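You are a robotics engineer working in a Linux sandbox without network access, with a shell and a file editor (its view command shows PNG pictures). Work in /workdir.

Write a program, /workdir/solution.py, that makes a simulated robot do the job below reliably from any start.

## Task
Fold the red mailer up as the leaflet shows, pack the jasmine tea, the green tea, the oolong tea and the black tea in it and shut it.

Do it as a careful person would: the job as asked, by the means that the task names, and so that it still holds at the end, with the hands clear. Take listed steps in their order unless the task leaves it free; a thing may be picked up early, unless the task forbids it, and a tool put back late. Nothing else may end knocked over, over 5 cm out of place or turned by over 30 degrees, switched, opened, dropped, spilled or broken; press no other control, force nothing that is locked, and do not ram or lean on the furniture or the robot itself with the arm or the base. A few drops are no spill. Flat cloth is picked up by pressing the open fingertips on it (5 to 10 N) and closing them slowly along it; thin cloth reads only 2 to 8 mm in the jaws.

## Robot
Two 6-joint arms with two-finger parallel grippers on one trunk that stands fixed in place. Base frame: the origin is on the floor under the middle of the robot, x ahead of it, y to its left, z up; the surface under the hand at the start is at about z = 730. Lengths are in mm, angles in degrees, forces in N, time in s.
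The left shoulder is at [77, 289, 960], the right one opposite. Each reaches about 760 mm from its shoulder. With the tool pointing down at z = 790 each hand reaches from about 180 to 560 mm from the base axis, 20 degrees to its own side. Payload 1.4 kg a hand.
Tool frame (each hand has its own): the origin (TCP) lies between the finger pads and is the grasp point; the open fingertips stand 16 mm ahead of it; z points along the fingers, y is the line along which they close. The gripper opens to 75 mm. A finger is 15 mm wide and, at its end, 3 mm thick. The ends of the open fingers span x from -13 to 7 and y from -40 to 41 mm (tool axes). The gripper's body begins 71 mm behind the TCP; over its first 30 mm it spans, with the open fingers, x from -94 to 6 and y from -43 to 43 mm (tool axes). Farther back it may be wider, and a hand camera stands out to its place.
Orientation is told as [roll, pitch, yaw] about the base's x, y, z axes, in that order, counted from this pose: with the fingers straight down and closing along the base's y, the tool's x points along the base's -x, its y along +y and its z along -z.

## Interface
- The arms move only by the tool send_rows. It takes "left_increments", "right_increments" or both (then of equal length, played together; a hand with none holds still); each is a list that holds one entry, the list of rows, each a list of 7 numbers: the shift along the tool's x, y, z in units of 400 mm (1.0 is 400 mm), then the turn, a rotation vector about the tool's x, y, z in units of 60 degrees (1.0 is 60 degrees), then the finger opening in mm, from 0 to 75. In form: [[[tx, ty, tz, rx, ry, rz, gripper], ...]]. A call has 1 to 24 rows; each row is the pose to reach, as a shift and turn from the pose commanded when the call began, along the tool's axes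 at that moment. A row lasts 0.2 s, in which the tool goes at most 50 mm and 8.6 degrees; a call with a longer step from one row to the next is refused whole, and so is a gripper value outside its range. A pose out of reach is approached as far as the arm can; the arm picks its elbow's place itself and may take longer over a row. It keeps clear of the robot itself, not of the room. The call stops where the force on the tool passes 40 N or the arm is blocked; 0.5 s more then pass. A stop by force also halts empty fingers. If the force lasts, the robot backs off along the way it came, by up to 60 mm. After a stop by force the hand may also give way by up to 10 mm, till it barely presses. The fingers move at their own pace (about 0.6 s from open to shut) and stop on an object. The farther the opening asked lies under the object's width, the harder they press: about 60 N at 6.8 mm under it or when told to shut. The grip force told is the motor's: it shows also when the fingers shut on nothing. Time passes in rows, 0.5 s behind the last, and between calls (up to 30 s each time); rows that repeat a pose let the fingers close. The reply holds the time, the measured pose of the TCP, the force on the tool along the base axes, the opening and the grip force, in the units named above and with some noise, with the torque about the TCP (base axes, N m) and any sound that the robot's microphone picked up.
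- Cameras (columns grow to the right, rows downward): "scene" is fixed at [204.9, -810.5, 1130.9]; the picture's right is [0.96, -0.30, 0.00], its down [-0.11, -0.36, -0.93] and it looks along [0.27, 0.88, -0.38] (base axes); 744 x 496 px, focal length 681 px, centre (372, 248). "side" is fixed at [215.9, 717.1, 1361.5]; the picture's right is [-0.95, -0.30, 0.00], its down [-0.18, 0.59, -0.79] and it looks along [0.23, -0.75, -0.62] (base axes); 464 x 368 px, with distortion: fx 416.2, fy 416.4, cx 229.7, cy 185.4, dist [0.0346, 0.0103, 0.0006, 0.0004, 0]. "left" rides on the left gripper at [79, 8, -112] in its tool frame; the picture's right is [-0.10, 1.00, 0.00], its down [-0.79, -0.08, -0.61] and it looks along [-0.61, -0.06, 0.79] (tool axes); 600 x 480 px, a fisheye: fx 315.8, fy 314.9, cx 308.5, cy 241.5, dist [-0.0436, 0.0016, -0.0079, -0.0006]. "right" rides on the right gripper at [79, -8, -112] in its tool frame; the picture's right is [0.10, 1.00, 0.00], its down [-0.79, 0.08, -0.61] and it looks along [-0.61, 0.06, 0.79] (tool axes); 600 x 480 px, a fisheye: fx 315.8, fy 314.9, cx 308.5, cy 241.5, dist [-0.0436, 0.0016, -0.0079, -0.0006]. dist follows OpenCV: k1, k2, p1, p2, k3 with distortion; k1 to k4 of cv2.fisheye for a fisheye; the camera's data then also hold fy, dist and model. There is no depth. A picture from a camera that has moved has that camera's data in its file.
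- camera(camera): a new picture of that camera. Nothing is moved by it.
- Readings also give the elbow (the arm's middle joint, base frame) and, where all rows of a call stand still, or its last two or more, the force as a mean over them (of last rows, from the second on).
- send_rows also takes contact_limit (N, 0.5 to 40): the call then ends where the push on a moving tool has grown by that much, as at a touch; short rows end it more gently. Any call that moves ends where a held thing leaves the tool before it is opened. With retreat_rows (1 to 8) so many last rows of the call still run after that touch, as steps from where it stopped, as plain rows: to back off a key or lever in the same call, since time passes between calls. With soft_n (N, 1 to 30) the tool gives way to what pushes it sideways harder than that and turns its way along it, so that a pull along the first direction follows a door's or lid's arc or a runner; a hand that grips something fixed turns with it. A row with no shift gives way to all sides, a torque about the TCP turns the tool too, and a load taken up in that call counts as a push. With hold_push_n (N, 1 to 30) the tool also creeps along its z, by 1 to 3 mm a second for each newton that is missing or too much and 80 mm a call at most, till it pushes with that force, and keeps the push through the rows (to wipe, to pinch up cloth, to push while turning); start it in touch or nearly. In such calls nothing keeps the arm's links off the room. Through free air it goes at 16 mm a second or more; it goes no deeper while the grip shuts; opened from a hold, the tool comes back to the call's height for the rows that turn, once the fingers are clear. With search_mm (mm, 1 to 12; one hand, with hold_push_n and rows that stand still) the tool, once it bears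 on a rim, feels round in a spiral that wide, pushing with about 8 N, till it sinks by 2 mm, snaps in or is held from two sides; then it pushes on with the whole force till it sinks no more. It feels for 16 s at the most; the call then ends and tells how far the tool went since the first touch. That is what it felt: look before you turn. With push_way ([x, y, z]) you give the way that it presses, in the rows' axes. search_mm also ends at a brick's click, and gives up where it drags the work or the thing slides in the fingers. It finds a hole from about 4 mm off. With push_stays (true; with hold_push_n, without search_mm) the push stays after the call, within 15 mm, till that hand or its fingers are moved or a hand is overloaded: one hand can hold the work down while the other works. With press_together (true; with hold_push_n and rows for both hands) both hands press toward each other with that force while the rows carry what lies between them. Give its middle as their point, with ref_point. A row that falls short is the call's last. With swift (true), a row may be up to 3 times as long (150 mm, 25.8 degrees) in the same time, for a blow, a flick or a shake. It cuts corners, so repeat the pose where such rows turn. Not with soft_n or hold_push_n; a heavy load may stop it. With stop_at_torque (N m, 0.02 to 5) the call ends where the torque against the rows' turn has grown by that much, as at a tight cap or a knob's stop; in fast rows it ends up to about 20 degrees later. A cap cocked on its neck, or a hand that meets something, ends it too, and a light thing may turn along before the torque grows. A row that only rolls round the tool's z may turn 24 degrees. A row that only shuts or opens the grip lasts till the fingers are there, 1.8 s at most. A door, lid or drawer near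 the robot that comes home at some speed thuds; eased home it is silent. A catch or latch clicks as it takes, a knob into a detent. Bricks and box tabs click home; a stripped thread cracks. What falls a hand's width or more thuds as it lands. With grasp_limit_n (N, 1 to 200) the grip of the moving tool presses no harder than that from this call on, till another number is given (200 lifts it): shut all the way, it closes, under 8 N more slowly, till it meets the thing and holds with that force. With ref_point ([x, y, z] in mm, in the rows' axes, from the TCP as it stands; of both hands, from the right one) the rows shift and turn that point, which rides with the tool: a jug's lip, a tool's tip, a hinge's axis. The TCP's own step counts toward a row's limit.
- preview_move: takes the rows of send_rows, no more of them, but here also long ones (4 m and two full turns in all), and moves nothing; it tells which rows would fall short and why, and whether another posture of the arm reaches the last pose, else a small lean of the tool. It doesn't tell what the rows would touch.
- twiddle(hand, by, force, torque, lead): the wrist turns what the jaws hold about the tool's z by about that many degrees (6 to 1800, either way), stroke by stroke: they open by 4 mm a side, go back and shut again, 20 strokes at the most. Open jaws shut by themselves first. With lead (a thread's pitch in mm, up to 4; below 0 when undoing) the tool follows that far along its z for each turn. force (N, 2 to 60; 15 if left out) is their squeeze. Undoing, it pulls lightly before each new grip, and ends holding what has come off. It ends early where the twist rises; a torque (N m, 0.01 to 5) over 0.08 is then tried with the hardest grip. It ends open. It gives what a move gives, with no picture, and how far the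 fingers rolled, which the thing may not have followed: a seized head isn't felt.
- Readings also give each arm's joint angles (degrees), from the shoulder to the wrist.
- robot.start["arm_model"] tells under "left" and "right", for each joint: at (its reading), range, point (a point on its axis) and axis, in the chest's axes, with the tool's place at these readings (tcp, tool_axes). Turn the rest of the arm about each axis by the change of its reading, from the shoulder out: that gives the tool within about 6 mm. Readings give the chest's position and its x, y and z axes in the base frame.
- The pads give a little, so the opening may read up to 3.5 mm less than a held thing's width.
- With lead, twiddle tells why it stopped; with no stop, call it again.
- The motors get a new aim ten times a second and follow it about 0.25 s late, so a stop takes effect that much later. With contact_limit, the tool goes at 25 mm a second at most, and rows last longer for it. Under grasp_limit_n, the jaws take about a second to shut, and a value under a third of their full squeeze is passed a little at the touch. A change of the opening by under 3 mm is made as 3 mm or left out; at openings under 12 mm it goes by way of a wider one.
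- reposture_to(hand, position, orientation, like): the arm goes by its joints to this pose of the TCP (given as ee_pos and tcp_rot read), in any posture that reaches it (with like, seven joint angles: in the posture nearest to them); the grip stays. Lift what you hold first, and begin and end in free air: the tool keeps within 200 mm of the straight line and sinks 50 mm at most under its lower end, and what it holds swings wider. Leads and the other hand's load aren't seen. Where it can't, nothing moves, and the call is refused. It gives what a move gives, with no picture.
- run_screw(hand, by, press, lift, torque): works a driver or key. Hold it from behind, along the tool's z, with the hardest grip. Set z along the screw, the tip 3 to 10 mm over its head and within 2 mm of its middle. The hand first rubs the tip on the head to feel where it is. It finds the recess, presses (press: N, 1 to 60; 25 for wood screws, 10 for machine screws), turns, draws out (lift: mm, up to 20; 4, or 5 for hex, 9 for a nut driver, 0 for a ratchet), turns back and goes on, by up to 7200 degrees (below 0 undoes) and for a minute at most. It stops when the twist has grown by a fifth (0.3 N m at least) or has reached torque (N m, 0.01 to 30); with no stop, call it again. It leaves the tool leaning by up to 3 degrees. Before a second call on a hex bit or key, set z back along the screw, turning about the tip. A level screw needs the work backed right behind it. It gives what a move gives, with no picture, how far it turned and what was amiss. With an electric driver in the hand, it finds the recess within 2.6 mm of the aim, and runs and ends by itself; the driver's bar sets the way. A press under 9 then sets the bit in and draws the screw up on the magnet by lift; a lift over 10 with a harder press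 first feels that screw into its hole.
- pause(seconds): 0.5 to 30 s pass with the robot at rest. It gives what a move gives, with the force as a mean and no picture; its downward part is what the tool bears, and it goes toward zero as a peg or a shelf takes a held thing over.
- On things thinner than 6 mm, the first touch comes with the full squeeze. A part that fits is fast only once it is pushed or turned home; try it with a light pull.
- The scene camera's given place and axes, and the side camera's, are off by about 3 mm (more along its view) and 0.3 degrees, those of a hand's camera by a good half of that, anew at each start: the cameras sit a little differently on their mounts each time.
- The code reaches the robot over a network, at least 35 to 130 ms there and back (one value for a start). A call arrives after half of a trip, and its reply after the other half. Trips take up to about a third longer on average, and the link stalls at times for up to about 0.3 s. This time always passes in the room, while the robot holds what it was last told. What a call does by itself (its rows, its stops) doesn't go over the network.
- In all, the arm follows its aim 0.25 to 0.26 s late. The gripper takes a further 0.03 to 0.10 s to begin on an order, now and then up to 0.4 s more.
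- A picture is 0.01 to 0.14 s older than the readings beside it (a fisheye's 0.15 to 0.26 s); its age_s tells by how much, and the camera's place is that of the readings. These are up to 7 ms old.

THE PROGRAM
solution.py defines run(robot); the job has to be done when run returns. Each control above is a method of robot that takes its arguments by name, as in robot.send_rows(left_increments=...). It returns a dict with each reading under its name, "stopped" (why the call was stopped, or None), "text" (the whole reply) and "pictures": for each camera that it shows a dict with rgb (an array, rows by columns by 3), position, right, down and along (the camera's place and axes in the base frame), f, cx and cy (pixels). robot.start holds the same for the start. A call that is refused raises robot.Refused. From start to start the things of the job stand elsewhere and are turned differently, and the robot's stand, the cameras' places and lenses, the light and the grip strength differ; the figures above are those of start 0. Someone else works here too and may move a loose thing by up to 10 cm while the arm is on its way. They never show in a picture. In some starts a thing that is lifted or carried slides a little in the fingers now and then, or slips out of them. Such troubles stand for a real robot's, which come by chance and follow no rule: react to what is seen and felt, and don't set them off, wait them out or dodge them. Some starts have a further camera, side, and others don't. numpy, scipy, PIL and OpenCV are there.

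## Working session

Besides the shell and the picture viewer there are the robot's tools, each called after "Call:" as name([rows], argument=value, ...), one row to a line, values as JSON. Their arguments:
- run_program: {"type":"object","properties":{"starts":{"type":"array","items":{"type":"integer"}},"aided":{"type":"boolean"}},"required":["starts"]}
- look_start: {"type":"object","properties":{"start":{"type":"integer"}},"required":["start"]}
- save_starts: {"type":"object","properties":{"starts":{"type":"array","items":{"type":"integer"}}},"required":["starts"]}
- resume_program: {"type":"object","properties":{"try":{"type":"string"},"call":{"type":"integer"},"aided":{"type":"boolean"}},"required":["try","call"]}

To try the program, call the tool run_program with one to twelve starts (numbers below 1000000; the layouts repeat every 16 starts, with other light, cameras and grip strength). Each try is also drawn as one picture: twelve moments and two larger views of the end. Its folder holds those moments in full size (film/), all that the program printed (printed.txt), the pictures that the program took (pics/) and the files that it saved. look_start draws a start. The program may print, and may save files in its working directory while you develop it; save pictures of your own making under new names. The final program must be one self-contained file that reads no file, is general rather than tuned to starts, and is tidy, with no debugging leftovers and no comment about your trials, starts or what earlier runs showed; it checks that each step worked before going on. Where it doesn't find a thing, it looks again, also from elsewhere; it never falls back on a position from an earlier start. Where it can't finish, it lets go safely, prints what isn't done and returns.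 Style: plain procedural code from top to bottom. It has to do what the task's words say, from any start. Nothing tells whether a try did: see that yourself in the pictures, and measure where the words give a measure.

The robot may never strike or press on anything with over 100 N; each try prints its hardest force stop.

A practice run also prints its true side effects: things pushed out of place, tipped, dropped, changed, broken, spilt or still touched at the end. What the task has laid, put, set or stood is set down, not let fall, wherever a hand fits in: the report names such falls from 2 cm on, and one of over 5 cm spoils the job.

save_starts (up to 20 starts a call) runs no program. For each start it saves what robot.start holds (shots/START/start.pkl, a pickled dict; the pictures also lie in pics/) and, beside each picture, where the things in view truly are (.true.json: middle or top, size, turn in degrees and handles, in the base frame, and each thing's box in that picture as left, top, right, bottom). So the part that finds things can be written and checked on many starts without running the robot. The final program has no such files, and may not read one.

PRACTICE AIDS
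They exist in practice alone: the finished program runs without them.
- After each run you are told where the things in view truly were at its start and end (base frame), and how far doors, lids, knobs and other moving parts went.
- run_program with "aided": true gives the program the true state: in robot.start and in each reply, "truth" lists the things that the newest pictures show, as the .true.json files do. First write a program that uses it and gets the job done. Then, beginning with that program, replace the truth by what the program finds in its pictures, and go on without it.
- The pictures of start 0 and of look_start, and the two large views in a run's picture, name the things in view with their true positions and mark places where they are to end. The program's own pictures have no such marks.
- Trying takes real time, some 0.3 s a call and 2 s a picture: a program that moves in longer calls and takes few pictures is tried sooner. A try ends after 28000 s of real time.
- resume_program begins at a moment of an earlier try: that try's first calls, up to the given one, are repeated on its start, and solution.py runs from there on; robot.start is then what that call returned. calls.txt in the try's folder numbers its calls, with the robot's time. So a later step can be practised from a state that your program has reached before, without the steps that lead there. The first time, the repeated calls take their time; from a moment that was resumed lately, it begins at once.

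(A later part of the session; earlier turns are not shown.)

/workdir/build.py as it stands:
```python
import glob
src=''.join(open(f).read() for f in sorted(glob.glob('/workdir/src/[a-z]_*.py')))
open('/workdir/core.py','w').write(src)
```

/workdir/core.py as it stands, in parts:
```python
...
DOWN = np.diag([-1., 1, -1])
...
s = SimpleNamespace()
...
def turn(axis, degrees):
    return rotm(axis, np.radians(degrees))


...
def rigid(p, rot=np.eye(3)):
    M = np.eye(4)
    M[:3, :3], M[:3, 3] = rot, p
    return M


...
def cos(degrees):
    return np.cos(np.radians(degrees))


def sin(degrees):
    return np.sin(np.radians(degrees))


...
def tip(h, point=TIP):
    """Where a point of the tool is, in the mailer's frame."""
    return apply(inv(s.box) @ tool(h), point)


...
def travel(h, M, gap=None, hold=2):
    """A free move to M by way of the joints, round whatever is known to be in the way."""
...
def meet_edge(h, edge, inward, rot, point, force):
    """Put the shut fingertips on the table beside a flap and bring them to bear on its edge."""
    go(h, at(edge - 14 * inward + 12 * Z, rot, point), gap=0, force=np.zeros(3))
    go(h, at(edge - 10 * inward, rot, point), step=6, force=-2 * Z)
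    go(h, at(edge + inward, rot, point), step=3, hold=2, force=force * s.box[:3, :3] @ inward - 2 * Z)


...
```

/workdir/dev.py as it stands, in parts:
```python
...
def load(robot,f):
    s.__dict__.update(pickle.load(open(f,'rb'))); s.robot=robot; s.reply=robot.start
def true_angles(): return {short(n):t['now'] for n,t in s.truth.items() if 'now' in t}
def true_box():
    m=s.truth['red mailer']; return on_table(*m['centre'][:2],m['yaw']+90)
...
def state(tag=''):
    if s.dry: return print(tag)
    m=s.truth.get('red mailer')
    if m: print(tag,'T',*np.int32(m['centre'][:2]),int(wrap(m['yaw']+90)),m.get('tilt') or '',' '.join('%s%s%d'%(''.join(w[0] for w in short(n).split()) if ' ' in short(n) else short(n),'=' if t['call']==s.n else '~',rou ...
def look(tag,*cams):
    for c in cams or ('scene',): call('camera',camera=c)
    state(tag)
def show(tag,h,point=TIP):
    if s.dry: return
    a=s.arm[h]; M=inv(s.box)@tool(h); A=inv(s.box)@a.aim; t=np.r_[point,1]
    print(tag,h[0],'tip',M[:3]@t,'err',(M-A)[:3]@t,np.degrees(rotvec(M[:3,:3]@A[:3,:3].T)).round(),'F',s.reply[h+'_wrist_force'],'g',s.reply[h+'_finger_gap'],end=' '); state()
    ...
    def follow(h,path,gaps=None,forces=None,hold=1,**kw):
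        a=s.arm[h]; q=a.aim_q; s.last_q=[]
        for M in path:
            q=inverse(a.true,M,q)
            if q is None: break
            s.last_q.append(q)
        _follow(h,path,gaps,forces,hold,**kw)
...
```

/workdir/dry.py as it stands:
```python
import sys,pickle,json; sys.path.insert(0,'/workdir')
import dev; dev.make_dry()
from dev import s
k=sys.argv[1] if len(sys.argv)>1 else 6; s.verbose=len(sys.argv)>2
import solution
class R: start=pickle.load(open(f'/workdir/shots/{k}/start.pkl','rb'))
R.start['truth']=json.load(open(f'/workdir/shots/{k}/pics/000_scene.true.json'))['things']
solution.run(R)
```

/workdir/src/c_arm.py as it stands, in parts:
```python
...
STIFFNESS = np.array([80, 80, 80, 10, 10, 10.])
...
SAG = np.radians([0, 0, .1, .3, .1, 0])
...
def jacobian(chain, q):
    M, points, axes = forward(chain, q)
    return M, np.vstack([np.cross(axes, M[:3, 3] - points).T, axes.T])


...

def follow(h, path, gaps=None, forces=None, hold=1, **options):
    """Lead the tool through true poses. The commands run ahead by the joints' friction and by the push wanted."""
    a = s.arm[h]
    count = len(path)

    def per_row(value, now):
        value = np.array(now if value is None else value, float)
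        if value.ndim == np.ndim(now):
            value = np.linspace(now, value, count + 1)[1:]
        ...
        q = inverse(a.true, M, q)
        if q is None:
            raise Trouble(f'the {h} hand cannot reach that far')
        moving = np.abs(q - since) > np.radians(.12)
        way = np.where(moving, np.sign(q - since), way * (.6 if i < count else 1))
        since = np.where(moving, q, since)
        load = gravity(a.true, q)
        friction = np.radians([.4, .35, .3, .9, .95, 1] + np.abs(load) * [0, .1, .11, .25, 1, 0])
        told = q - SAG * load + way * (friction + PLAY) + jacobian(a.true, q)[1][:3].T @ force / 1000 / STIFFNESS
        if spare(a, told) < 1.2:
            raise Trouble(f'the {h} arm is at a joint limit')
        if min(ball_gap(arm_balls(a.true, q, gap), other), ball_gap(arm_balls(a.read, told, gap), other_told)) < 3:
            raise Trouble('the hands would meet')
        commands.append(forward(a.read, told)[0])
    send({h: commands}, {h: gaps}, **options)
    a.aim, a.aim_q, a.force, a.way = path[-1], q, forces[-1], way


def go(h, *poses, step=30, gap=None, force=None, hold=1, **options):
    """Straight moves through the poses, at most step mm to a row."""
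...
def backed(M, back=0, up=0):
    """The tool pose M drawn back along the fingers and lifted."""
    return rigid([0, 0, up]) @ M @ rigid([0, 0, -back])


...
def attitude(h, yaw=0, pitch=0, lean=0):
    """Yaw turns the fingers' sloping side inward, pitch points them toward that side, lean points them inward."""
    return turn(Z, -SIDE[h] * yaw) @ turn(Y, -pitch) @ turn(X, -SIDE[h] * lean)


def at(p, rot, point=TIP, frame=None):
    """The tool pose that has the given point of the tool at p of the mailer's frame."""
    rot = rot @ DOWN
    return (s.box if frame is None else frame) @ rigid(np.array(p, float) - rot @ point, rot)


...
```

Call:
resume_program(try="039_start6", call=64, aided=true)

```text
start 6: the program ran to its end; ended at 118 s after 12 calls; force stops 0; side effects: present is still touched; present front is still touched; picture: runs/043_start6/film.png
truly, at the start (base frame, mm): red mailer middle [377.0, -31.0, 731.0], turned -88.0 degrees; jasmine tea middle [469.0, 258.0, 740.0], turned -90.0 degrees; red mailer inside top [381.0, -31.0, 732.0], turned -88.0 degrees; green tea middle [577.0, -320.0, 740.0], turned -141.0 degrees; oolong tea middle [625.0, 261.0, 740.0], turned 128.0 degrees; black tea middle [279.0, -320.0, 740.0], turned -158.0 degrees; red mailer right outer wall middle [381.0, -153.0, 731.0], turned to -0.0 degrees (shut 90.0, open 0.0); red mailer right wall top middle [382.0, -185.0, 731.0], turned to 0.0 degrees (shut 90.0, open 0.0); red mailer right front ear middle [296.0, -148.0, 731.0], turned to -0.0 degrees (shut 90.0, open 0.0); red mailer right inner wall middle [383.0, -216.0, 731.0], turned to 0.0 degrees (shut 90.0, open 0.0); red mailer left front ear middle [289.0, 80.0, 731.0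], turned to -0.0 degrees (shut 90.0, open 0.0); red mailer right back ear middle [464.0, -142.0, 731.0], turned to 0.0 degrees (shut 90.0, open 0.0); red mailer front wall middle [291.0, -34.0, 731.0], turned to 0.0 degrees (shut 90.0, open 0.0); red mailer left outer wall middle [373.0, 90.0, 731.0], turned to -0.0 degrees (shut 90.0, open 0.0); red mailer left wall top middle [371.0, 122.0, 731.0], turned to 0.0 degrees (shut 90.0, open 0.0); red mailer back wall middle [462.0, -28.0, 731.0], turned to -0.0 degrees (shut 90.0, open 0.0)
truly, at the end (base frame, mm): red mailer middle [383.0, -7.0, 731.0], turned -106.0 degrees; jasmine tea middle [469.0, 258.0, 740.0], turned -90.0 degrees; red mailer inside top [387.0, -8.0, 732.0], turned -106.0 degrees; green tea middle [577.0, -320.0, 740.0], turned -141.0 degrees; oolong tea middle [625.0, 261.0, 740.0], turned 128.0 degrees; black tea middle [279.0, -320.0, 740.0], turned -158.0 degrees; red mailer back wall middle [466.0, -30.0, 731.0], turned to -0.0 degrees (shut 90.0, open 0.0); red mailer left front ear middle [333.0, 125.0, 731.0], turned to 0.2 degrees (shut 90.0, open 0.0); red mailer front wall middle [301.0, 16.0, 731.0], turned to -0.0 degrees (shut 90.0, open 0.0); red mailer right back ear middle [436.0, -131.0, 750.0], turned to 50.3 degrees (shut 90.0, open 0.0); red mailer left back ear middle [495.0, 80.0, 731.0], turned to 0.1 degrees (shut 90.0, open 0.0); red mailer left outer wall middle [416.0, 110.0, 731.0], turned to 0.0 degrees (shut 90.0, open 0.0); red mailer right outer wall middle [351.0, -124.0, 731.0], turned to 0.0 degrees (shut 90.0, open 0.0); red mailer lid middle [547.0, -53.0, 731.0], turned to 0.1 degrees (shut 90.0, open 0.0); red mailer left wall top middle [425.0, 141.0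, 731.0], turned to -0.0 degrees (shut 90.0, open 0.0); red mailer right wall top middle [342.0, -155.0, 731.0], turned to -0.0 degrees (shut 90.0, open 0.0)
truly, parts that move: red mailer right outer wall turns from 90 (shut) to 0 (open) degrees: -0 at the start, -0 to -0 on the way, 0 at the end; red mailer right wall top turns from 90 (shut) to 0 (open) degrees: 0 at the start, 0 to 0 on the way, -0 at the end; red mailer right front ear turns from 90 (shut) to 0 (open) degrees: -0 at the start, -0 to -0 on the way, 0 at the end; red mailer right inner wall turns from 90 (shut) to 0 (open) degrees: 0 at the start, 0 to 0 on the way, -0 at the end; red mailer left front ear turns from 90 (shut) to 0 (open) degrees: -0 at the start, -0 to 0.2 on the way, 0.2 at the end; red mailer right back ear turns from 90 (shut) to 0 (open) degrees: 0 at the start, 0 to 50.3 on the way, 50.3 at the end; red mailer front wall turns from 90 (shut) to 0 (open) degrees: 0 at the start, 0 to 0 on the way, -0 at the end; red mailer left outer wall turns from 90 (shut) to 0 (open) degrees: -0 at the start, -0 to -0 on the way, 0 at the end
press r tip [27.9  3.8 -6. ] err [-5.1 -8.2 -9. ] [-1.  1. -0.] F [-2.3, -1.2, 26.4] g 32.8  T 383 -7 -16  rbe=50
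CHECKPOINT c4 call 68
a l tip [-131.3   74.1    9.6] err [-2.8  2.1 -2.4] [0. 0. 0.] F [-0.1, -0.2, 2.2] g 0.0  T 383 -7 -16  rbe=50
b l tip [-130.6   74.3   -0.4] err [-6.1  2.3 -0.4] [ 0.  1. -0.] F [-7.0, 2.8, 6.1] g 0.0  T 383 -7 -16  rbe=50
 T 383 -7 -16  rbe=50
1 l tip [-129.8   75.1   -0.1] err [-16.3   3.1  -0.1] [1. 3. 0.] F [-8.9, 1.6, 5.6] g 0.0  T 383 -7 -16  rbe=50
3 l tip [-128.9   75.    -0.2] err [-15.4   3.   -0.2] [1. 3. 0.] F [-6.8, 1.8, 6.3] g 0.0  T 383 -7 -16  rbe=50
5 l tip [-116.    72.4    0.1] err [-2.5  0.4  0.1] [ 0.  0. -0.] F [-9.2, 2.9, 2.6] g 0.0  T 383 -7 -16  rbe=50
7 l tip [-115.2   72.4    0.4] err [-1.7  0.4  0.4] [ 0.  0. -0.] F [-8.5, 4.1, 2.0] g 0.0  T 383 -7 -16  rbe=50
 T 383 -7 -16  rbe=50
```

```bash
cd /workdir; sed -i 's/ball_gap(arm_balls(a.read, told, gap), other_told)) < 3/ball_gap(arm_balls(a.read, told, gap), other_told) + 15) < 3/' src/c_arm.py; python build.py; cat > solution.py <<'E'
import sys; sys.path.insert(0,'/workdir')
from dev import *
@guarded
def run(robot):
    load(robot,'/workdir/runs/043_start6/c4.pkl'); h=L
    push=s.box[:3,:3]@X; width=58.5; pt=(4,3,16)
    for force,lean,pitch,v in ((7,0,0,72),(7,-10,0,60),(7,-10,10,72),(11,0,0,66),(11,-10,0,54),(11,-10,10,72),(9,-18,0,60)):
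        rot=turn(Y,lean)@attitude(L,90,pitch); edge=np.array([-114.5,v,0]); print(force,lean,pitch)
        go(h,at(edge-14*X+25*Z,rot,pt))
        meet_edge(h,edge,X,rot,pt,force); show(' meet',h,pt)
        angles=(9,18,27,36)
        follow(h, [at(edge + X * (1 + width * (1 - cos(a))) + Z * (width * sin(a) + 2), rot, pt) for a in angles],
           forces=[force * push * cos(a) + Z * (2 - .6 * force * sin(a)) for a in angles], hold=0); show(' top',h,pt)
        go(h, at(edge - 12 * X + Z * width * cos(54), rot, pt), force=np.zeros(3), step=15, hold=0); state(' off')
        if not s.dry and true_angles()['front']>2:
            go(h,at(edge+10*X+40*Z,rot,pt),at(edge+8*X+2*Z,rot,pt),force=-3*Z); go(h,at(edge+8*X+30*Z,rot,pt),force=np.zeros(3)); state(' flat')
E
python dry.py 6
```

```text
7 0 0
    meet_edge 762 left marg 56 [ 50.  35. 117.  30.  91. -59.] {'told': 9}
 off
7 -10 0
    run 9 left marg 47 [ 56.  25. 128.  21.  97. -53.] {'stand': 8}
    meet_edge 760 left marg 46 [ 56.  28. 128.  19.  97. -53.] {'stand': 8}
    meet_edge 761 left marg 48 [ 56.  30. 128.  16.  97. -53.] {'stand': 9}
    run 14 left marg 48 [ 56.  24. 127.  24.  97. -53.] {'stand': 10}
 off
7 -10 10
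    run 9 left marg 38 [ 49.  19. 136.  13.  88. -60.] {'stand': 12}
 off
11 0 0
    meet_edge 762 left marg 56 [ 50.  36. 116.  30.  91. -58.] {'told': -3}
    run 12 left marg 55 [ 49.  31. 112.  38.  91. -59.] {'told': 4}
 off
11 -10 0
    run 9 left marg 48 [ 57.  26. 127.  22.  98. -52.] {'stand': 6}
    meet_edge 760 left marg 48 [ 57.  28. 127.  19.  98. -52.] {'stand': 6}
    meet_edge 761 left marg 49 [ 57.  31. 127.  17.  98. -52.] {'stand': 8}
    run 14 left marg 49 [ 57.  24. 126.  24.  98. -52.] {'stand': 8}
 off
11 -10 10
    run 9 left marg 38 [ 49.  19. 136.  13.  88. -60.] {'stand': 11}
 off
9 -18 0
    run 9 left marg 39 [ 59.  23. 135.  11. 103. -51.] {'stand': -2}
    meet_edge 760 left marg 40 [ 59.  26. 135.   8. 103. -51.] {'stand': -2}
    meet_edge 761 left marg 41 [ 59.  29. 135.   5. 103. -51.] {'stand': -1}
    meet_edge 762 left marg 42 [ 57.  30. 133.   6. 103. -52.] {'stand': 4}
    run 14 left marg 41 [ 59.  21. 134.  14. 103. -51.] {'stand': -1}
 off
```

Call:
resume_program(try="043_start6", call=68, aided=true)

```text
start 6: the program ran to its end; ended at 131 s after 19 calls; force stops 1, the hardest at 40 N; side effects: present is still touched; present front is still touched; picture: runs/044_start6/film.png
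truly, at the start (base frame, mm): red mailer middle [377.0, -31.0, 731.0], turned -88.0 degrees; jasmine tea middle [469.0, 258.0, 740.0], turned -90.0 degrees; red mailer inside top [381.0, -31.0, 732.0], turned -88.0 degrees; green tea middle [577.0, -320.0, 740.0], turned -141.0 degrees; oolong tea middle [625.0, 261.0, 740.0], turned 128.0 degrees; black tea middle [279.0, -320.0, 740.0], turned -158.0 degrees; red mailer right outer wall middle [381.0, -153.0, 731.0], turned to -0.0 degrees (shut 90.0, open 0.0); red mailer right wall top middle [382.0, -185.0, 731.0], turned to 0.0 degrees (shut 90.0, open 0.0); red mailer right front ear middle [296.0, -148.0, 731.0], turned to -0.0 degrees (shut 90.0, open 0.0); red mailer right inner wall middle [383.0, -216.0, 731.0], turned to 0.0 degrees (shut 90.0, open 0.0); red mailer left front ear middle [289.0, 80.0, 731.0], turned to -0.0 degrees (shut 90.0, open 0.0); red mailer right back ear middle [464.0, -142.0, 731.0], turned to 0.0 degrees (shut 90.0, open 0.0); red mailer front wall middle [291.0, -34.0, 731.0], turned to 0.0 degrees (shut 90.0, open 0.0); red mailer left outer wall middle [373.0, 90.0, 731.0], turned to -0.0 degrees (shut 90.0, open 0.0); red mailer left wall top middle [371.0, 122.0, 731.0], turned to 0.0 degrees (shut 90.0, open 0.0); red mailer back wall middle [462.0, -28.0, 731.0], turned to -0.0 degrees (shut 90.0, open 0.0)
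truly, at the end (base frame, mm): red mailer middle [385.0, -7.0, 731.0], turned -106.0 degrees; jasmine tea middle [469.0, 258.0, 740.0], turned -90.0 degrees; red mailer inside top [389.0, -8.0, 732.0], turned -106.0 degrees; green tea middle [577.0, -320.0, 740.0], turned -141.0 degrees; oolong tea middle [625.0, 261.0, 740.0], turned 128.0 degrees; black tea middle [279.0, -320.0, 740.0], turned -158.0 degrees; red mailer back wall middle [467.0, -31.0, 731.0], turned to -0.0 degrees (shut 90.0, open 0.0); red mailer left front ear middle [335.0, 125.0, 731.0], turned to 0.2 degrees (shut 90.0, open 0.0); red mailer front wall middle [303.0, 16.0, 731.0], turned to 0.0 degrees (shut 90.0, open 0.0); red mailer right back ear middle [436.0, -131.0, 750.0], turned to 50.2 degrees (shut 90.0, open 0.0); red mailer left back ear middle [497.0, 79.0, 731.0], turned to 0.1 degrees (shut 90.0, open 0.0); red mailer left outer wall middle [418.0, 109.0, 731.0], turned to 0.0 degrees (shut 90.0, open 0.0); red mailer right outer wall middle [351.0, -124.0, 731.0], turned to 0.0 degrees (shut 90.0, open 0.0); red mailer lid middle [548.0, -54.0, 731.0], turned to 0.0 degrees (shut 90.0, open 0.0); red mailer left wall top middle [427.0, 140.0, 731.0], turned to -0.0 degrees (shut 90.0, open 0.0); red mailer right wall top middle [342.0, -155.0, 731.0], turned to 0.0 degrees (shut 90.0, open 0.0)
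truly, parts that move: red mailer right outer wall turns from 90 (shut) to 0 (open) degrees: -0 at the start, -0 to -0 on the way, 0 at the end; red mailer right wall top turns from 90 (shut) to 0 (open) degrees: 0 at the start, 0 to 0 on the way, 0 at the end; red mailer right front ear turns from 90 (shut) to 0 (open) degrees: -0 at the start, -0 to -0 on the way, 0 at the end; red mailer right inner wall turns from 90 (shut) to 0 (open) degrees: 0 at the start, 0 to 0 on the way, -0 at the end; red mailer left front ear turns from 90 (shut) to 0 (open) degrees: -0 at the start, -0 to 0.2 on the way, 0.2 at the end; red mailer right back ear turns from 90 (shut) to 0 (open) degrees: 0 at the start, 0 to 50.3 on the way, 50.2 at the end; red mailer front wall turns from 90 (shut) to 0 (open) degrees: 0 at the start, 0 to 0.8 on the way, 0 at the end; red mailer left outer wall turns from 90 (shut) to 0 (open) degrees: -0 at the start, -0 to -0 on the way, 0 at the end
7 0 0
 meet l tip [-109.9   69.7    0.2] err [ 3.6 -2.3  0.2] [-0. -1. -0.] F [-11.6, 4.0, 5.2] g 0.0  T 383 -7 -16  rbe=50
 top l tip [-61.   58.5  45.4] err [ 41.4 -13.5   9.1] [-2. -9. -1.] F [-1.5, -0.4, -3.5] g 0.0  T 383 -7 -16  rbe=50
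 off T 383 -7 -16  rbe=50
7 -10 0
 meet l tip [-109.3   57.5    0.7] err [ 4.2 -2.5  0.7] [-0. -1. -0.] F [-9.6, 6.6, 5.7] g 0.0  T 384 -7 -16  rbe=50
 top l tip [-68.1  46.5  46. ] err [ 34.3 -13.5   9.6] [-3. -7. -1.] F [-1.5, 0.5, -4.4] g 0.0  T 384 -7 -16  rbe=50
 off T 384 -7 -16  rbe=50
7 -10 10
  ! 84 stops so far: 1, the hardest at 40 N
  ! 84 stopped in row 6 (right hand): the force on the tool passed its limit at 40 N (the readings are from after the stop); the commanded pose is now the measured one
ERR the move ended early: stopped in row 6 (right hand): the force on the tool passed its limit at 40 N (the readings are from after the stop); the commanded pose is now the measured one [('run', 10), ('meet_edge', 762), ('go', 431), ('follow', 420), ('send', 386)]
end T 385 -7 -16  rbe=50
```

```bash
cd /workdir; cat > solution.py <<'E'
import sys; sys.path.insert(0,'/workdir')
from dev import *
@guarded
def run(robot):
    load(robot,'/workdir/runs/043_start6/c4.pkl'); h=L
    go(R,s.arm[R].aim,force=-18*Z,hold=2); show('hold',R)
    push=s.box[:3,:3]@X; width=58.5; pt=(4,3,16)
    for force,lean,pitch,v in ((5,-8,0,62),(9,-8,0,62)):
        rot=turn(Y,lean)@attitude(L,90,pitch); edge=np.array([-114.5,v,0]); print(force,lean,pitch)
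        go(h,at(edge-14*X+25*Z,rot,pt))
        meet_edge(h,edge,X,rot,pt,force); show(' meet',h,pt); look('',L)
        for z,fz in ((0,0),(1,0),(2,1),(4,1),(6,1),(9,1),(13,1)):
            follow(h,[at(edge+X+Z*z,rot,pt)],forces=[force*push+fz*Z],hold=0); show(' z%d'%z,h,pt)
            if not s.dry: print('      ',s.truth['red mailer front wall']['now'],s.reply['right_wrist_force'])
            if not s.dry and tip(h,pt)[0]>-100: break
        go(h, at(edge - 12 * X + Z * 30, rot, pt), force=np.zeros(3), step=15, hold=0); state(' off')
E
python dry.py 6
```

```text
5 -8 0
    run 10 left marg 48 [ 55.  26. 126.  24.  96. -54.] {'stand': 11}
    meet_edge 760 left marg 48 [ 55.  28. 127.  21.  96. -54.] {'stand': 11}

 off
9 -8 0
    run 10 left marg 48 [ 55.  26. 126.  24.  96. -54.] {'stand': 11}
    meet_edge 760 left marg 48 [ 55.  28. 127.  21.  96. -54.] {'stand': 11}

 off
```

Call:
resume_program(try="043_start6", call=68, aided=true)

```text
start 6: the program ran to its end; ended at 134 s after 26 calls; force stops 0; side effects: present is still touched; picture: runs/045_start6/film.png
truly, at the start (base frame, mm): red mailer middle [377.0, -31.0, 731.0], turned -88.0 degrees; jasmine tea middle [469.0, 258.0, 740.0], turned -90.0 degrees; red mailer inside top [381.0, -31.0, 732.0], turned -88.0 degrees; green tea middle [577.0, -320.0, 740.0], turned -141.0 degrees; oolong tea middle [625.0, 261.0, 740.0], turned 128.0 degrees; black tea middle [279.0, -320.0, 740.0], turned -158.0 degrees; red mailer right outer wall middle [381.0, -153.0, 731.0], turned to -0.0 degrees (shut 90.0, open 0.0); red mailer right wall top middle [382.0, -185.0, 731.0], turned to 0.0 degrees (shut 90.0, open 0.0); red mailer right front ear middle [296.0, -148.0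, 731.0], turned to -0.0 degrees (shut 90.0, open 0.0); red mailer right inner wall middle [383.0, -216.0, 731.0], turned to 0.0 degrees (shut 90.0, open 0.0); red mailer left front ear middle [289.0, 80.0, 731.0], turned to -0.0 degrees (shut 90.0, open 0.0); red mailer right back ear middle [464.0, -142.0, 731.0], turned to 0.0 degrees (shut 90.0, open 0.0); red mailer front wall middle [291.0, -34.0, 731.0], turned to 0.0 degrees (shut 90.0, open 0.0); red mailer left outer wall middle [373.0, 90.0, 731.0], turned to -0.0 degrees (shut 90.0, open 0.0); red mailer left wall top middle [371.0, 122.0, 731.0], turned to 0.0 degrees (shut 90.0, open 0.0); red mailer back wall middle [462.0, -28.0, 731.0], turned to -0.0 degrees (shut 90.0, open 0.0)
truly, at the end (base frame, mm): red mailer middle [384.0, -7.0, 731.0], turned -106.0 degrees; jasmine tea middle [469.0, 258.0, 740.0], turned -90.0 degrees; red mailer inside top [388.0, -8.0, 732.0], turned -106.0 degrees; green tea middle [577.0, -320.0, 740.0], turned -141.0 degrees; oolong tea middle [625.0, 261.0, 740.0], turned 128.0 degrees; black tea middle [279.0, -320.0, 740.0], turned -158.0 degrees; red mailer back wall middle [466.0, -30.0, 731.0], turned to -0.0 degrees (shut 90.0, open 0.0); red mailer left front ear middle [334.0, 125.0, 732.0], turned to 0.2 degrees (shut 90.0, open 0.0); red mailer front wall middle [302.0, 16.0, 732.0], turned to 0.7 degrees (shut 90.0, open 0.0); red mailer right back ear middle [436.0, -131.0, 750.0], turned to 50.2 degrees (shut 90.0, open 0.0); red mailer left back ear middle [496.0, 80.0, 731.0], turned to 0.1 degrees (shut 90.0, open 0.0); red mailer left outer wall middle [417.0, 110.0, 731.0], turned to 0.0 degrees (shut 90.0, open 0.0); red mailer right outer wall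 middle [351.0, -124.0, 731.0], turned to 0.0 degrees (shut 90.0, open 0.0); red mailer lid middle [547.0, -53.0, 731.0], turned to 0.0 degrees (shut 90.0, open 0.0); red mailer left wall top middle [426.0, 141.0, 731.0], turned to -0.0 degrees (shut 90.0, open 0.0); red mailer right wall top middle [342.0, -155.0, 731.0], turned to -0.0 degrees (shut 90.0, open 0.0)
truly, parts that move: red mailer right outer wall turns from 90 (shut) to 0 (open) degrees: -0 at the start, -0 to -0 on the way, 0 at the end; red mailer right wall top turns from 90 (shut) to 0 (open) degrees: 0 at the start, 0 to 0 on the way, -0 at the end; red mailer right front ear turns from 90 (shut) to 0 (open) degrees: -0 at the start, -0 to -0 on the way, 0 at the end; red mailer right inner wall turns from 90 (shut) to 0 (open) degrees: 0 at the start, 0 to 0 on the way, -0 at the end; red mailer left front ear turns from 90 (shut) to 0 (open) degrees: -0 at the start, -0 to 0.2 on the way, 0.2 at the end; red mailer right back ear turns from 90 (shut) to 0 (open) degrees: 0 at the start, 0 to 50.3 on the way, 50.2 at the end; red mailer front wall turns from 90 (shut) to 0 (open) degrees: 0 at the start, 0 to 3 on the way, 0.7 at the end; red mailer left outer wall turns from 90 (shut) to 0 (open) degrees: -0 at the start, -0 to -0 on the way, 0 at the end
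hold r tip [31.7  8.9  0.6] err [-1.3 -3.1 -2.4] [-0.  0. -0.] F [-1.2, -2.3, 21.0] g 32.8  T 383 -7 -16  rbe=50
5 -8 0
 meet l tip [-110.4   60.7    0.6] err [ 3.1 -1.3  0.6] [-0. -0. -0.] F [-7.8, 4.8, 4.4] g 0.0  T 383 -7 -16  rbe=50
 T 383 -7 -16  rbe=50
 z0 l tip [-110.2   60.5    0.8] err [ 3.3 -1.5  0.8] [-0. -0. -0.] F [-5.7, 3.7, 2.3] g 0.0  T 383 -7 -16  rbe=50
       0.0 [-1.2, -1.2, 18.4]
 z1 l tip [-109.9   60.4    1.1] err [ 3.6 -1.6  0.1] [-0. -0. -0.] F [-2.9, 0.7, -3.6] g 0.0  T 383 -7 -16  rbe=50
       0.0 [-0.8, -1.8, 19.2]
 z2 l tip [-109.9   60.4    1.3] err [ 3.6 -1.6 -0.7] [-1. -0. -0.] F [-2.8, 0.6, -5.1] g 0.0  T 383 -7 -16  rbe=50
       0.1 [-0.5, -1.7, 20.3]
 z4 l tip [-110.    60.5    2. ] err [ 3.5 -1.5 -2. ] [-1. -0. -0.] F [-2.3, 0.5, -4.6] g 0.0  T 383 -7 -16  rbe=50
       0.8 [-1.4, -1.6, 20.7]
 z6 l tip [-109.8   60.3    4.1] err [ 3.7 -1.7 -1.9] [-1. -0. -0.] F [-2.1, 1.5, -4.8] g 0.0  T 383 -7 -16  rbe=50 front=3
       3.0 [-0.6, -1.3, 19.5]
 z9 l tip [-96.   56.   14.4] err [17.5 -6.   5.4] [-1. -4. -0.] F [-0.7, -0.1, -2.2] g 0.0  T 383 -7 -16  rbe=50
       1.0 [-1.5, -1.0, 20.9]
 off T 383 -7 -16  rbe=50
9 -8 0
 meet l tip [-108.7   60.9    0.5] err [ 4.8 -1.1  0.5] [-0. -1. -0.] F [-12.2, 6.0, 3.9] g 0.0  T 384 -7 -16  rbe=50
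 T 384 -7 -16  rbe=50
 z0 l tip [-108.4   60.9    0.7] err [ 5.1 -1.1  0.7] [-0. -1. -0.] F [-9.0, 5.3, 0.3] g 0.0  T 384 -7 -16  rbe=50
       0.0 [-0.9, -1.2, 19.6]
 z1 l tip [-107.9   61.     1.1] err [ 5.6 -1.   0.1] [-0. -1. -0.] F [-7.4, 3.4, -3.7] g 0.0  T 384 -7 -16  rbe=50
       0.0 [-0.3, -1.4, 18.8]
 z2 l tip [-108.    61.     1.4] err [ 5.5 -1.  -0.6] [-0. -1. -0.] F [-7.5, 3.5, -4.3] g 0.0  T 384 -7 -16  rbe=50
       0.1 [-0.6, -0.6, 19.9]
 z4 l tip [-107.8   60.9    2.3] err [ 5.7 -1.1 -1.7] [-0. -1. -0.] F [-6.9, 3.5, -5.5] g 0.0  T 384 -7 -16  rbe=50
       1.0 [-0.7, -1.8, 19.4]
 z6 l tip [-107.8   60.8    3.7] err [ 5.7 -1.2 -2.3] [-0. -1. -0.] F [-6.6, 2.9, -5.1] g 0.0  T 384 -7 -16  rbe=50 front=3
       2.6 [-0.5, -1.8, 19.1]
 z9 l tip [-104.8   60.5    8.2] err [ 8.7 -1.5 -0.8] [-0. -2. -0.] F [-3.0, 1.2, -5.6] g 0.0  T 384 -7 -16  rbe=50
       0.7 [-1.8, -2.0, 20.8]
 z13 l tip [-59.7  39.2  33.4] err [ 53.8 -22.8  20.4] [ -4. -12.  -0.] F [-1.0, -0.4, -3.8] g 0.0  T 384 -7 -16  rbe=50
       0.7 [-0.8, -1.7, 20.5]
 off T 384 -7 -16  rbe=50
```

```bash
cd /workdir; cat > solution.py <<'E'
import sys; sys.path.insert(0,'/workdir')
from dev import *
@guarded
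def run(robot):
    load(robot,'/workdir/runs/043_start6/c4.pkl'); h=L
    go(R,s.arm[R].aim,force=-18*Z,hold=2)
    push=s.box[:3,:3]@X; width=58.5; pt=(4,3,16)
    for force,lean,pitch,v in ((7,-8,0,62),(7,0,0,76),(7,5,0,80),(7,-16,0,70),(7,-8,-8,70),(7,-8,12,70),(12,-8,0,70)):
        rot=turn(Y,lean)@attitude(L,90,pitch); edge=np.array([-114.5,v,0]); out=[]
        go(h,at(edge-14*X+25*Z,rot,pt))
        meet_edge(h,edge,X,rot,pt,force); u0=tip(h,pt)[0]
        for z in (2,3.5,5,6,7,8,9,10,12,14,17,20,24,28):
            a=np.degrees(np.arcsin(max(z-3,0)/width))
            follow(h,[at(edge+X*(1+width*(1-cos(a)))+Z*z,rot,pt)],forces=[force*push*cos(a)+Z*(1-force*sin(a)*.7)],hold=0)
            if s.dry: continue
            t=tip(h,pt); c=s.truth['red mailer front wall']['now']; out.append('%.1f/%.1f:%.1f'%(t[0]-u0,t[2],c))
            if t[0]-u0>15: break
        print(force,lean,pitch,'u0 %.1f'%u0,' '.join(out))
        go(h, at(edge - 12 * X + Z * 30, rot, pt), force=np.zeros(3), step=15, hold=0)
        if not s.dry and true_angles()['front']>2:
            state('off'); go(h,at(edge+10*X+40*Z,rot,pt),at(edge+8*X+2*Z,rot,pt),force=-3*Z); go(h,at(edge+8*X+30*Z,rot,pt),force=np.zeros(3)); state(' flat')
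E
python dry.py 6 | grep -v marg
```

```text
7 -8 0 u0 -113.5 
7 0 0 u0 -113.5 
7 5 0 u0 -113.5 
7 -16 0 u0 -113.5 
7 -8 -8 u0 -113.5 
7 -8 12 u0 -113.5 
12 -8 0 u0 -113.5 
```

Call:
resume_program(try="043_start6", call=68, aided=true)

```text
start 6: the program ran to its end; ended at 206 s after 100 calls; force stops 0; side effects: present is still touched; picture: runs/046_start6/film.png
truly, at the start (base frame, mm): red mailer middle [377.0, -31.0, 731.0], turned -88.0 degrees; jasmine tea middle [469.0, 258.0, 740.0], turned -90.0 degrees; red mailer inside top [381.0, -31.0, 732.0], turned -88.0 degrees; green tea middle [577.0, -320.0, 740.0], turned -141.0 degrees; oolong tea middle [625.0, 261.0, 740.0], turned 128.0 degrees; black tea middle [279.0, -320.0, 740.0], turned -158.0 degrees; red mailer right outer wall middle [381.0, -153.0, 731.0], turned to -0.0 degrees (shut 90.0, open 0.0); red mailer right wall top middle [382.0, -185.0, 731.0], turned to 0.0 degrees (shut 90.0, open 0.0); red mailer right front ear middle [296.0, -148.0, 731.0], turned to -0.0 degrees (shut 90.0, open 0.0); red mailer right inner wall middle [383.0, -216.0, 731.0], turned to 0.0 degrees (shut 90.0, open 0.0); red mailer left front ear middle [289.0, 80.0, 731.0], turned to -0.0 degrees (shut 90.0, open 0.0); red mailer right back ear middle [464.0, -142.0, 731.0], turned to 0.0 degrees (shut 90.0, open 0.0); red mailer front wall middle [291.0, -34.0, 731.0], turned to 0.0 degrees (shut 90.0, open 0.0); red mailer left outer wall middle [373.0, 90.0, 731.0], turned to -0.0 degrees (shut 90.0, open 0.0); red mailer left wall top middle [371.0, 122.0, 731.0], turned to 0.0 degrees (shut 90.0, open 0.0); red mailer back wall middle [462.0, -28.0, 731.0], turned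 to -0.0 degrees (shut 90.0, open 0.0)
truly, at the end (base frame, mm): red mailer middle [388.0, -9.0, 731.0], turned -107.0 degrees; jasmine tea middle [469.0, 258.0, 740.0], turned -90.0 degrees; red mailer inside top [392.0, -10.0, 732.0], turned -107.0 degrees; green tea middle [577.0, -320.0, 740.0], turned -141.0 degrees; oolong tea middle [625.0, 261.0, 740.0], turned 128.0 degrees; black tea middle [279.0, -320.0, 740.0], turned -158.0 degrees; red mailer back wall middle [470.0, -33.0, 731.0], turned to 0.0 degrees (shut 90.0, open 0.0); red mailer left front ear middle [341.0, 125.0, 732.0], turned to 0.2 degrees (shut 90.0, open 0.0); red mailer front wall middle [306.0, 16.0, 731.0], turned to 0.5 degrees (shut 90.0, open 0.0); red mailer right back ear middle [438.0, -134.0, 750.0], turned to 50.1 degrees (shut 90.0, open 0.0); red mailer left outer wall middle [423.0, 108.0, 731.0], turned to 0.0 degrees (shut 90.0, open 0.0); red mailer left back ear middle [502.0, 76.0, 731.0], turned to 0.1 degrees (shut 90.0, open 0.0); red mailer right outer wall middle [352.0, -125.0, 731.0], turned to 0.0 degrees (shut 90.0, open 0.0); red mailer lid middle [550.0, -58.0, 731.0], turned to -0.0 degrees (shut 90.0, open 0.0); red mailer left wall top middle [433.0, 138.0, 731.0], turned to -0.0 degrees (shut 90.0, open 0.0); red mailer right wall top middle [343.0, -155.0, 731.0], turned to 0.0 degrees (shut 90.0, open 0.0)
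truly, parts that move: red mailer right outer wall turns from 90 (shut) to 0 (open) degrees: -0 at the start, -0 to -0 on the way, 0 at the end; red mailer right wall top turns from 90 (shut) to 0 (open) degrees: 0 at the start, 0 to 0 on the way, 0 at the end; red mailer right front ear turns from 90 (shut) to 0 (open) degrees: -0 at the start, -0 to -0 on the way, 0 at the end; red mailer right inner wall turns from 90 (shut) to 0 (open) degrees: 0 at the start, 0 to 0 on the way, -0 at the end; red mailer left front ear turns from 90 (shut) to 0 (open) degrees: -0 at the start, -0 to 0.2 on the way, 0.2 at the end; red mailer right back ear turns from 90 (shut) to 0 (open) degrees: 0 at the start, 0 to 50.3 on the way, 50.1 at the end; red mailer front wall turns from 90 (shut) to 0 (open) degrees: 0 at the start, 0 to 9.6 on the way, 0.5 at the end; red mailer left outer wall turns from 90 (shut) to 0 (open) degrees: -0 at the start, -0 to -0 on the way, 0 at the end
7 -8 0 u0 -109.8 0.8/0.9:0.0 1.0/1.9:0.8 1.0/3.6:2.6 1.0/4.1:3.1 1.0/4.5:3.2 10.7/9.7:1.0 32.2/22.0:1.0
7 0 0 u0 -108.5 0.6/0.1:0.5 0.7/1.9:2.2 0.6/3.3:3.5 0.6/4.2:4.4 0.6/4.5:4.7 0.6/4.6:4.8 0.8/5.9:6.0 0.8/6.0:6.1 1.1/7.6:7.5 32.9/23.3:0.1
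7 5 0 u0 -107.7 0.5/-0.0:0.2 0.4/0.5:0.8 0.7/3.1:3.1 0.7/3.3:3.2 0.8/4.4:4.5 0.9/4.9:5.0 1.0/5.0:5.3 1.0/6.4:6.5 1.4/7.5:7.6 1.8/9.4:9.6 22.3/18.2:0.0
7 -16 0 u0 -106.2 0.4/2.7:-0.0 28.2/19.7:-0.0
7 -8 -8 u0 -105.5 0.6/2.2:0.0 0.6/2.6:0.1 0.5/4.3:1.8 0.6/4.7:2.2 0.6/6.5:3.6 24.0/18.1:1.0
7 -8 12 u0 -73.2 4.4/19.5:0.5 6.5/22.7:0.5 7.7/24.0:0.5 8.5/25.5:0.5 9.2/26.3:0.5 9.3/26.8:0.5 9.7/27.6:0.5 10.2/28.8:0.5 12.2/32.1:0.5 11.8/33.4:0.5 11.2/35.4:0.5 10.8/38.1:0.5 10.0/39.8:0.5 10.8/42.7:0.5
12 -8 0 u0 -43.6 4.8/31.0:0.5 7.4/35.4:0.5 7.9/35.9:0.5 8.9/38.1:0.5 9.5/39.8:0.5 9.2/40.0:0.5 9.1/40.0:0.5 9.0/40.5:0.5 8.4/42.3:0.5 7.8/43.1:0.5 8.4/46.1:0.5 6.5/47.4:0.5 6.1/49.1:0.5 5.6/51.8:0.5
```

```bash
cd /workdir; cat > solution.py <<'E'
import sys; sys.path.insert(0,'/workdir')
from dev import *
@guarded
def run(robot):
    load(robot,'/workdir/runs/043_start6/c4.pkl'); h=L
    go(R,s.arm[R].aim,force=-18*Z,hold=2)
    inw=-Y; push=s.box[:3,:3]@inw; width=57; pt=(2,-3,16); edge=np.array([6,213.3,0]); ax=np.cross(Z,inw)
    travel(L,at(edge-10*inw+35*Z,attitude(L),pt))
    for force,lean,rate in ((5,0,0),(5,8,0),(5,16,0),(5,0,1),(5,8,1),(5,24,0)):
        rot=lambda a:turn(ax,lean+rate*a)@attitude(L); out=[]
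        go(h,at(edge-10*inw+25*Z,rot(0),pt))
        go(h,at(edge-7*inw,rot(0),pt),step=6,force=-2*Z); go(h,at(edge+inw,rot(0),pt),step=3,hold=2,force=force*push-2*Z); u0=tip(h,pt)@inw
        for z in (3,6,9,12,15,18,22,26,30,35):
            a=np.degrees(np.arcsin(max(z-3,0)/90))
            follow(h,[at(edge+inw*(1+90*(1-cos(a)))+Z*z,rot(a),pt)],forces=[force*push*cos(a)+Z*(1-force*sin(a)*.7)],hold=0)
            if s.dry: continue
            t=tip(h,pt); A=true_angles(); out.append('%.1f/%.1f:%.0f,%.0f,%.0f'%(t@inw-u0,t[2],A['left outer'],A['left top'],A['left inner']))
            if t@inw-u0>15: break
        print(force,lean,rate,'u0 %.1f'%u0,' '.join(out))
        go(h, at(edge - 10 * inw + Z * 35, rot(0), pt), force=np.zeros(3), step=15, hold=0); state('off')
        if not s.dry and max(true_angles()['left '+k] for k in('outer','top','inner'))>2:
            go(h,at(edge+10*inw+45*Z,rot(0),pt),at(edge+8*inw+2*Z,rot(0),pt),force=-3*Z); go(h,at(edge+8*inw+30*Z,rot(0),pt),force=np.zeros(3)); state(' flat')
E
python dry.py 6
```

```text
5 0 0 u0 -212.3 
off
5 8 0 u0 -212.3 
off
5 16 0 u0 -212.3 
off
5 0 1 u0 -212.3 
off
5 8 1 u0 -212.3 
off
5 24 0 u0 -212.3 
off
```

Call:
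resume_program(try="043_start6", call=68, aided=true)

```text
start 6: the program ran to its end; ended at 197 s after 86 calls; force stops 0; side effects: present is still touched; picture: runs/047_start6/film.png
truly, at the start (base frame, mm): red mailer middle [377.0, -31.0, 731.0], turned -88.0 degrees; jasmine tea middle [469.0, 258.0, 740.0], turned -90.0 degrees; red mailer inside top [381.0, -31.0, 732.0], turned -88.0 degrees; green tea middle [577.0, -320.0, 740.0], turned -141.0 degrees; oolong tea middle [625.0, 261.0, 740.0], turned 128.0 degrees; black tea middle [279.0, -320.0, 740.0], turned -158.0 degrees; red mailer right outer wall middle [381.0, -153.0, 731.0], turned to -0.0 degrees (shut 90.0, open 0.0); red mailer right wall top middle [382.0, -185.0, 731.0], turned to 0.0 degrees (shut 90.0, open 0.0); red mailer right front ear middle [296.0, -148.0, 731.0], turned to -0.0 degrees (shut 90.0, open 0.0); red mailer right inner wall middle [383.0, -216.0, 731.0], turned to 0.0 degrees (shut 90.0, open 0.0); red mailer left front ear middle [289.0, 80.0, 731.0], turned to -0.0 degrees (shut 90.0, open 0.0); red mailer right back ear middle [464.0, -142.0, 731.0], turned to 0.0 degrees (shut 90.0, open 0.0); red mailer front wall middle [291.0, -34.0, 731.0], turned to 0.0 degrees (shut 90.0, open 0.0); red mailer left outer wall middle [373.0, 90.0, 731.0], turned to -0.0 degrees (shut 90.0, open 0.0); red mailer left wall top middle [371.0, 122.0, 731.0], turned to 0.0 degrees (shut 90.0, open 0.0); red mailer back wall middle [462.0, -28.0, 731.0], turned to -0.0 degrees (shut 90.0, open 0.0)
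truly, at the end (base frame, mm): red mailer middle [383.0, -7.0, 731.0], turned -106.0 degrees; jasmine tea middle [469.0, 258.0, 740.0], turned -90.0 degrees; red mailer inside top [387.0, -8.0, 732.0], turned -106.0 degrees; green tea middle [577.0, -320.0, 740.0], turned -141.0 degrees; oolong tea middle [625.0, 261.0, 740.0], turned 128.0 degrees; black tea middle [279.0, -320.0, 740.0], turned -158.0 degrees; red mailer back wall middle [466.0, -30.0, 731.0], turned to 0.0 degrees (shut 90.0, open 0.0); red mailer left inner wall middle [433.0, 171.0, 732.0], turned to 0.0 degrees (shut 90.0, open 0.0); red mailer left wall top middle [424.0, 141.0, 732.0], turned to -0.1 degrees (shut 90.0, open 0.0); red mailer left outer wall middle [416.0, 110.0, 731.0], turned to 0.3 degrees (shut 90.0, open 0.0); red mailer right back ear middle [436.0, -131.0, 750.0], turned to 50.3 degrees (shut 90.0, open 0.0); red mailer front wall middle [301.0, 16.0, 731.0], turned to 0.0 degrees (shut 90.0, open 0.0); red mailer left back ear middle [495.0, 80.0, 731.0], turned to 0.1 degrees (shut 90.0, open 0.0); red mailer right outer wall middle [351.0, -124.0, 731.0], turned to 0.0 degrees (shut 90.0, open 0.0); red mailer lid middle [547.0, -52.0, 731.0], turned to 0.0 degrees (shut 90.0, open 0.0); red mailer left front ear middle [333.0, 125.0, 731.0], turned to 0.2 degrees (shut 90.0, open 0.0)
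truly, parts that move: red mailer right outer wall turns from 90 (shut) to 0 (open) degrees: -0 at the start, -0 to -0 on the way, 0 at the end; red mailer right wall top turns from 90 (shut) to 0 (open) degrees: 0 at the start, 0 to 0 on the way, -0 at the end; red mailer right front ear turns from 90 (shut) to 0 (open) degrees: -0 at the start, -0 to -0 on the way, 0 at the end; red mailer right inner wall turns from 90 (shut) to 0 (open) degrees: 0 at the start, 0 to 0 on the way, -0 at the end; red mailer left front ear turns from 90 (shut) to 0 (open) degrees: -0 at the start, -0 to 0.2 on the way, 0.2 at the end; red mailer right back ear turns from 90 (shut) to 0 (open) degrees: 0 at the start, 0 to 50.3 on the way, 50.3 at the end; red mailer front wall turns from 90 (shut) to 0 (open) degrees: 0 at the start, 0 to 0 on the way, 0 at the end; red mailer left outer wall turns from 90 (shut) to 0 (open) degrees: -0 at the start, -0 to 6 on the way, 0.3 at the end
5 0 0 u0 -210.9 0.0/1.3:0,0,0 0.1/6.7:1,2,2 0.1/8.3:2,2,2 0.2/10.9:2,3,3 0.2/12.1:3,3,3 0.5/15.5:4,4,3 1.2/19.4:5,4,4 1.8/23.0:6,5,5 5.1/31.5:6,10,9 6.0/33.9:6,11,10
off T 383 -7 -16  rbe=50
5 8 0 u0 -212.0 -0.0/1.0:0,0,0 0.0/4.5:1,2,1 0.1/6.2:2,2,2 0.4/10.6:2,3,3 0.7/12.3:3,4,3 1.4/15.9:4,4,4 2.1/20.0:5,6,5 2.9/23.2:6,6,6 5.2/29.1:6,9,9 6.8/32.8:6,11,10
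off T 383 -7 -16  rbe=50
5 16 0 u0 -212.2 -0.0/0.6:0,0,0 0.0/4.0:1,1,1 0.5/9.1:2,3,2 0.8/11.4:2,3,3 0.8/12.9:3,4,3 1.3/16.0:4,4,4 2.2/20.7:5,6,5 3.0/23.6:5,6,6 5.6/28.8:4,10,10 7.7/33.0:5,12,11
off T 383 -7 -16  rbe=50
5 0 1 u0 -210.6 0.0/0.7:0,-0,-0 -0.4/3.8:0,1,1 0.0/8.0:0,3,3 0.5/11.5:1,5,4 0.9/13.9:1,6,6 1.9/17.7:2,7,6 2.7/20.6:2,8,8 3.6/24.8:3,9,9 5.2/28.3:4,10,10 7.3/34.0:6,12,12
off T 383 -7 -16  rbe=50
5 8 1 u0 -211.1 0.0/1.1:0,0,0 0.1/5.8:0,2,2 0.3/8.6:1,4,4 1.0/12.6:1,6,6 1.6/15.4:2,6,6 1.9/17.6:2,7,7 3.0/21.1:3,8,8 4.3/26.1:4,10,9 5.8/30.1:5,11,11 7.3/34.3:6,12,12
off T 383 -7 -16  rbe=50
5 24 0 u0 -212.7 -0.0/0.2:0,0,0 0.1/4.5:1,2,2 0.2/6.8:2,2,2 0.2/9.0:2,3,3 0.8/12.7:3,4,4 1.1/15.8:4,5,4 1.8/19.3:4,6,5 2.7/22.6:5,7,6 6.0/29.5:5,10,10 7.7/33.3:5,12,12
off T 383 -7 -16  rbe=50
```

```bash
cd /workdir
python - <<'E'
f='src/c_arm.py'; t=open(f).read()
t=t.replace("def follow(h, path, gaps=None, forces=None, hold=1, **options):","def follow(h, path, gaps=None, forces=None, hold=1, lever=(0, 0, 0), **options):")
t=t.replace("jacobian(a.true, q)[1][:3].T @ force / 1000 / STIFFNESS","jacobian(a.true, q)[1].T @ wrench / 1000 / STIFFNESS")
t=t.replace("        told = q - SAG","        wrench = np.r_[force, np.cross(M[:3, :3] @ lever, force)]\n        told = q - SAG")
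open(f,'w').write(t)
E
python build.py; cat > solution.py <<'E'
import sys; sys.path.insert(0,'/workdir')
from dev import *
@guarded
def run(robot):
    load(robot,'/workdir/runs/039_start6/c3.pkl')
    s.gauge=rigid([4.5,-.6,0]); s.box=s.gauge@true_box(); s.box=s.box@rigid([0,0,0],turn(Z,.4))
    s.angles={'right back ear':50}; h=R; inw=X; ax=np.cross(Z,inw); base=attitude(R,90)
    sg=np.sign((base@DOWN)[:,1]@inw)
    for P,N,v in ((15,8,-40),(20,15,-40)):
        foot=np.array([-47,v,2.]); pt=lambda g:(2,sg*g/2,16)
        pose=lambda r,g,z=0:at(foot+Z*z,turn(ax,r)@base,pt(g))
        travel(h,pose(0,73,25),73); go(h,pose(-1.6,73,2),step=8); go(h,pose(-1.6,73),force=-6*Z,hold=2); show('down',h,pt(73)); look('',h)
        go(h,pose(-1.6,73),force=-P*Z,lever=(2,sg*28,16),hold=2); show('press',h,pt(73))
        go(h,pose(-1.6,68),gap=[0],lever=(2,sg*28,16),hold=5,grasp_limit_n=N); show('shut',h,pt(68))
        for r in (2,5,9,14,20,28,36,44):
            go(h,pose(r,67),lever=pt(67),hold=0); show(r,h,pt(67))
            if not s.dry and s.reply[h+'_finger_gap']<50: break
        look('',h,'scene')
        go(h,s.arm[h].aim,gap=[75],force=-3*Z,lever=pt(67),hold=2); go(h,backed(s.arm[h].aim,20,30),force=np.zeros(3)); look('',h)
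        if not s.dry and true_angles()['front']>8: break
E
python dry.py 6 v
```

```text
    run 12 right marg 44 [ 53.  42.  97.  43.  91. -22.] {}
    run 12 right marg 47 [ 54.  44.  98.  38.  92. -21.] {}
    run 12 right marg 52 [ 54.  44.  98.  38.  92. -21.] {}

    run 13 right marg 53 [ 54.  44.  98.  38.  92. -21.] {}
    run 14 right marg 51 [ 53.  45.  98.  38.  92. -22.] {}
    run 16 right marg 49 [ 52.  45.  96.  41.  89. -23.] {}
    run 16 right marg 47 [ 50.  46.  94.  43.  86. -24.] {}
    run 16 right marg 44 [ 49.  48.  91.  47.  83. -26.] {}
    run 16 right marg 41 [ 47.  50.  87.  51.  78. -29.] {}
    run 16 right marg 36 [ 45.  53.  82.  57.  74. -32.] {}
    run 16 right marg 28 [ 42.  58.  73.  66.  68. -37.] {}
    run 16 right marg 20 [ 39.  65.  63.  77.  62. -42.] {}
    run 16 right marg 9 [ 37.  74.  48.  90.  58. -47.] {}

ERR the right arm is at a joint limit [('run', 19), ('go', 432), ('follow', 75), ('follow', 417)]
end
```

```bash
cd /workdir; sed -i 's/(2,5,9,14,20,28,36,44)/(2,5,9,14,20,28,36)/' solution.py; python dry.py 6
```

```text
ERR the right arm is at a joint limit [('run', 19), ('go', 432), ('follow', 75), ('follow', 417)]
end
```

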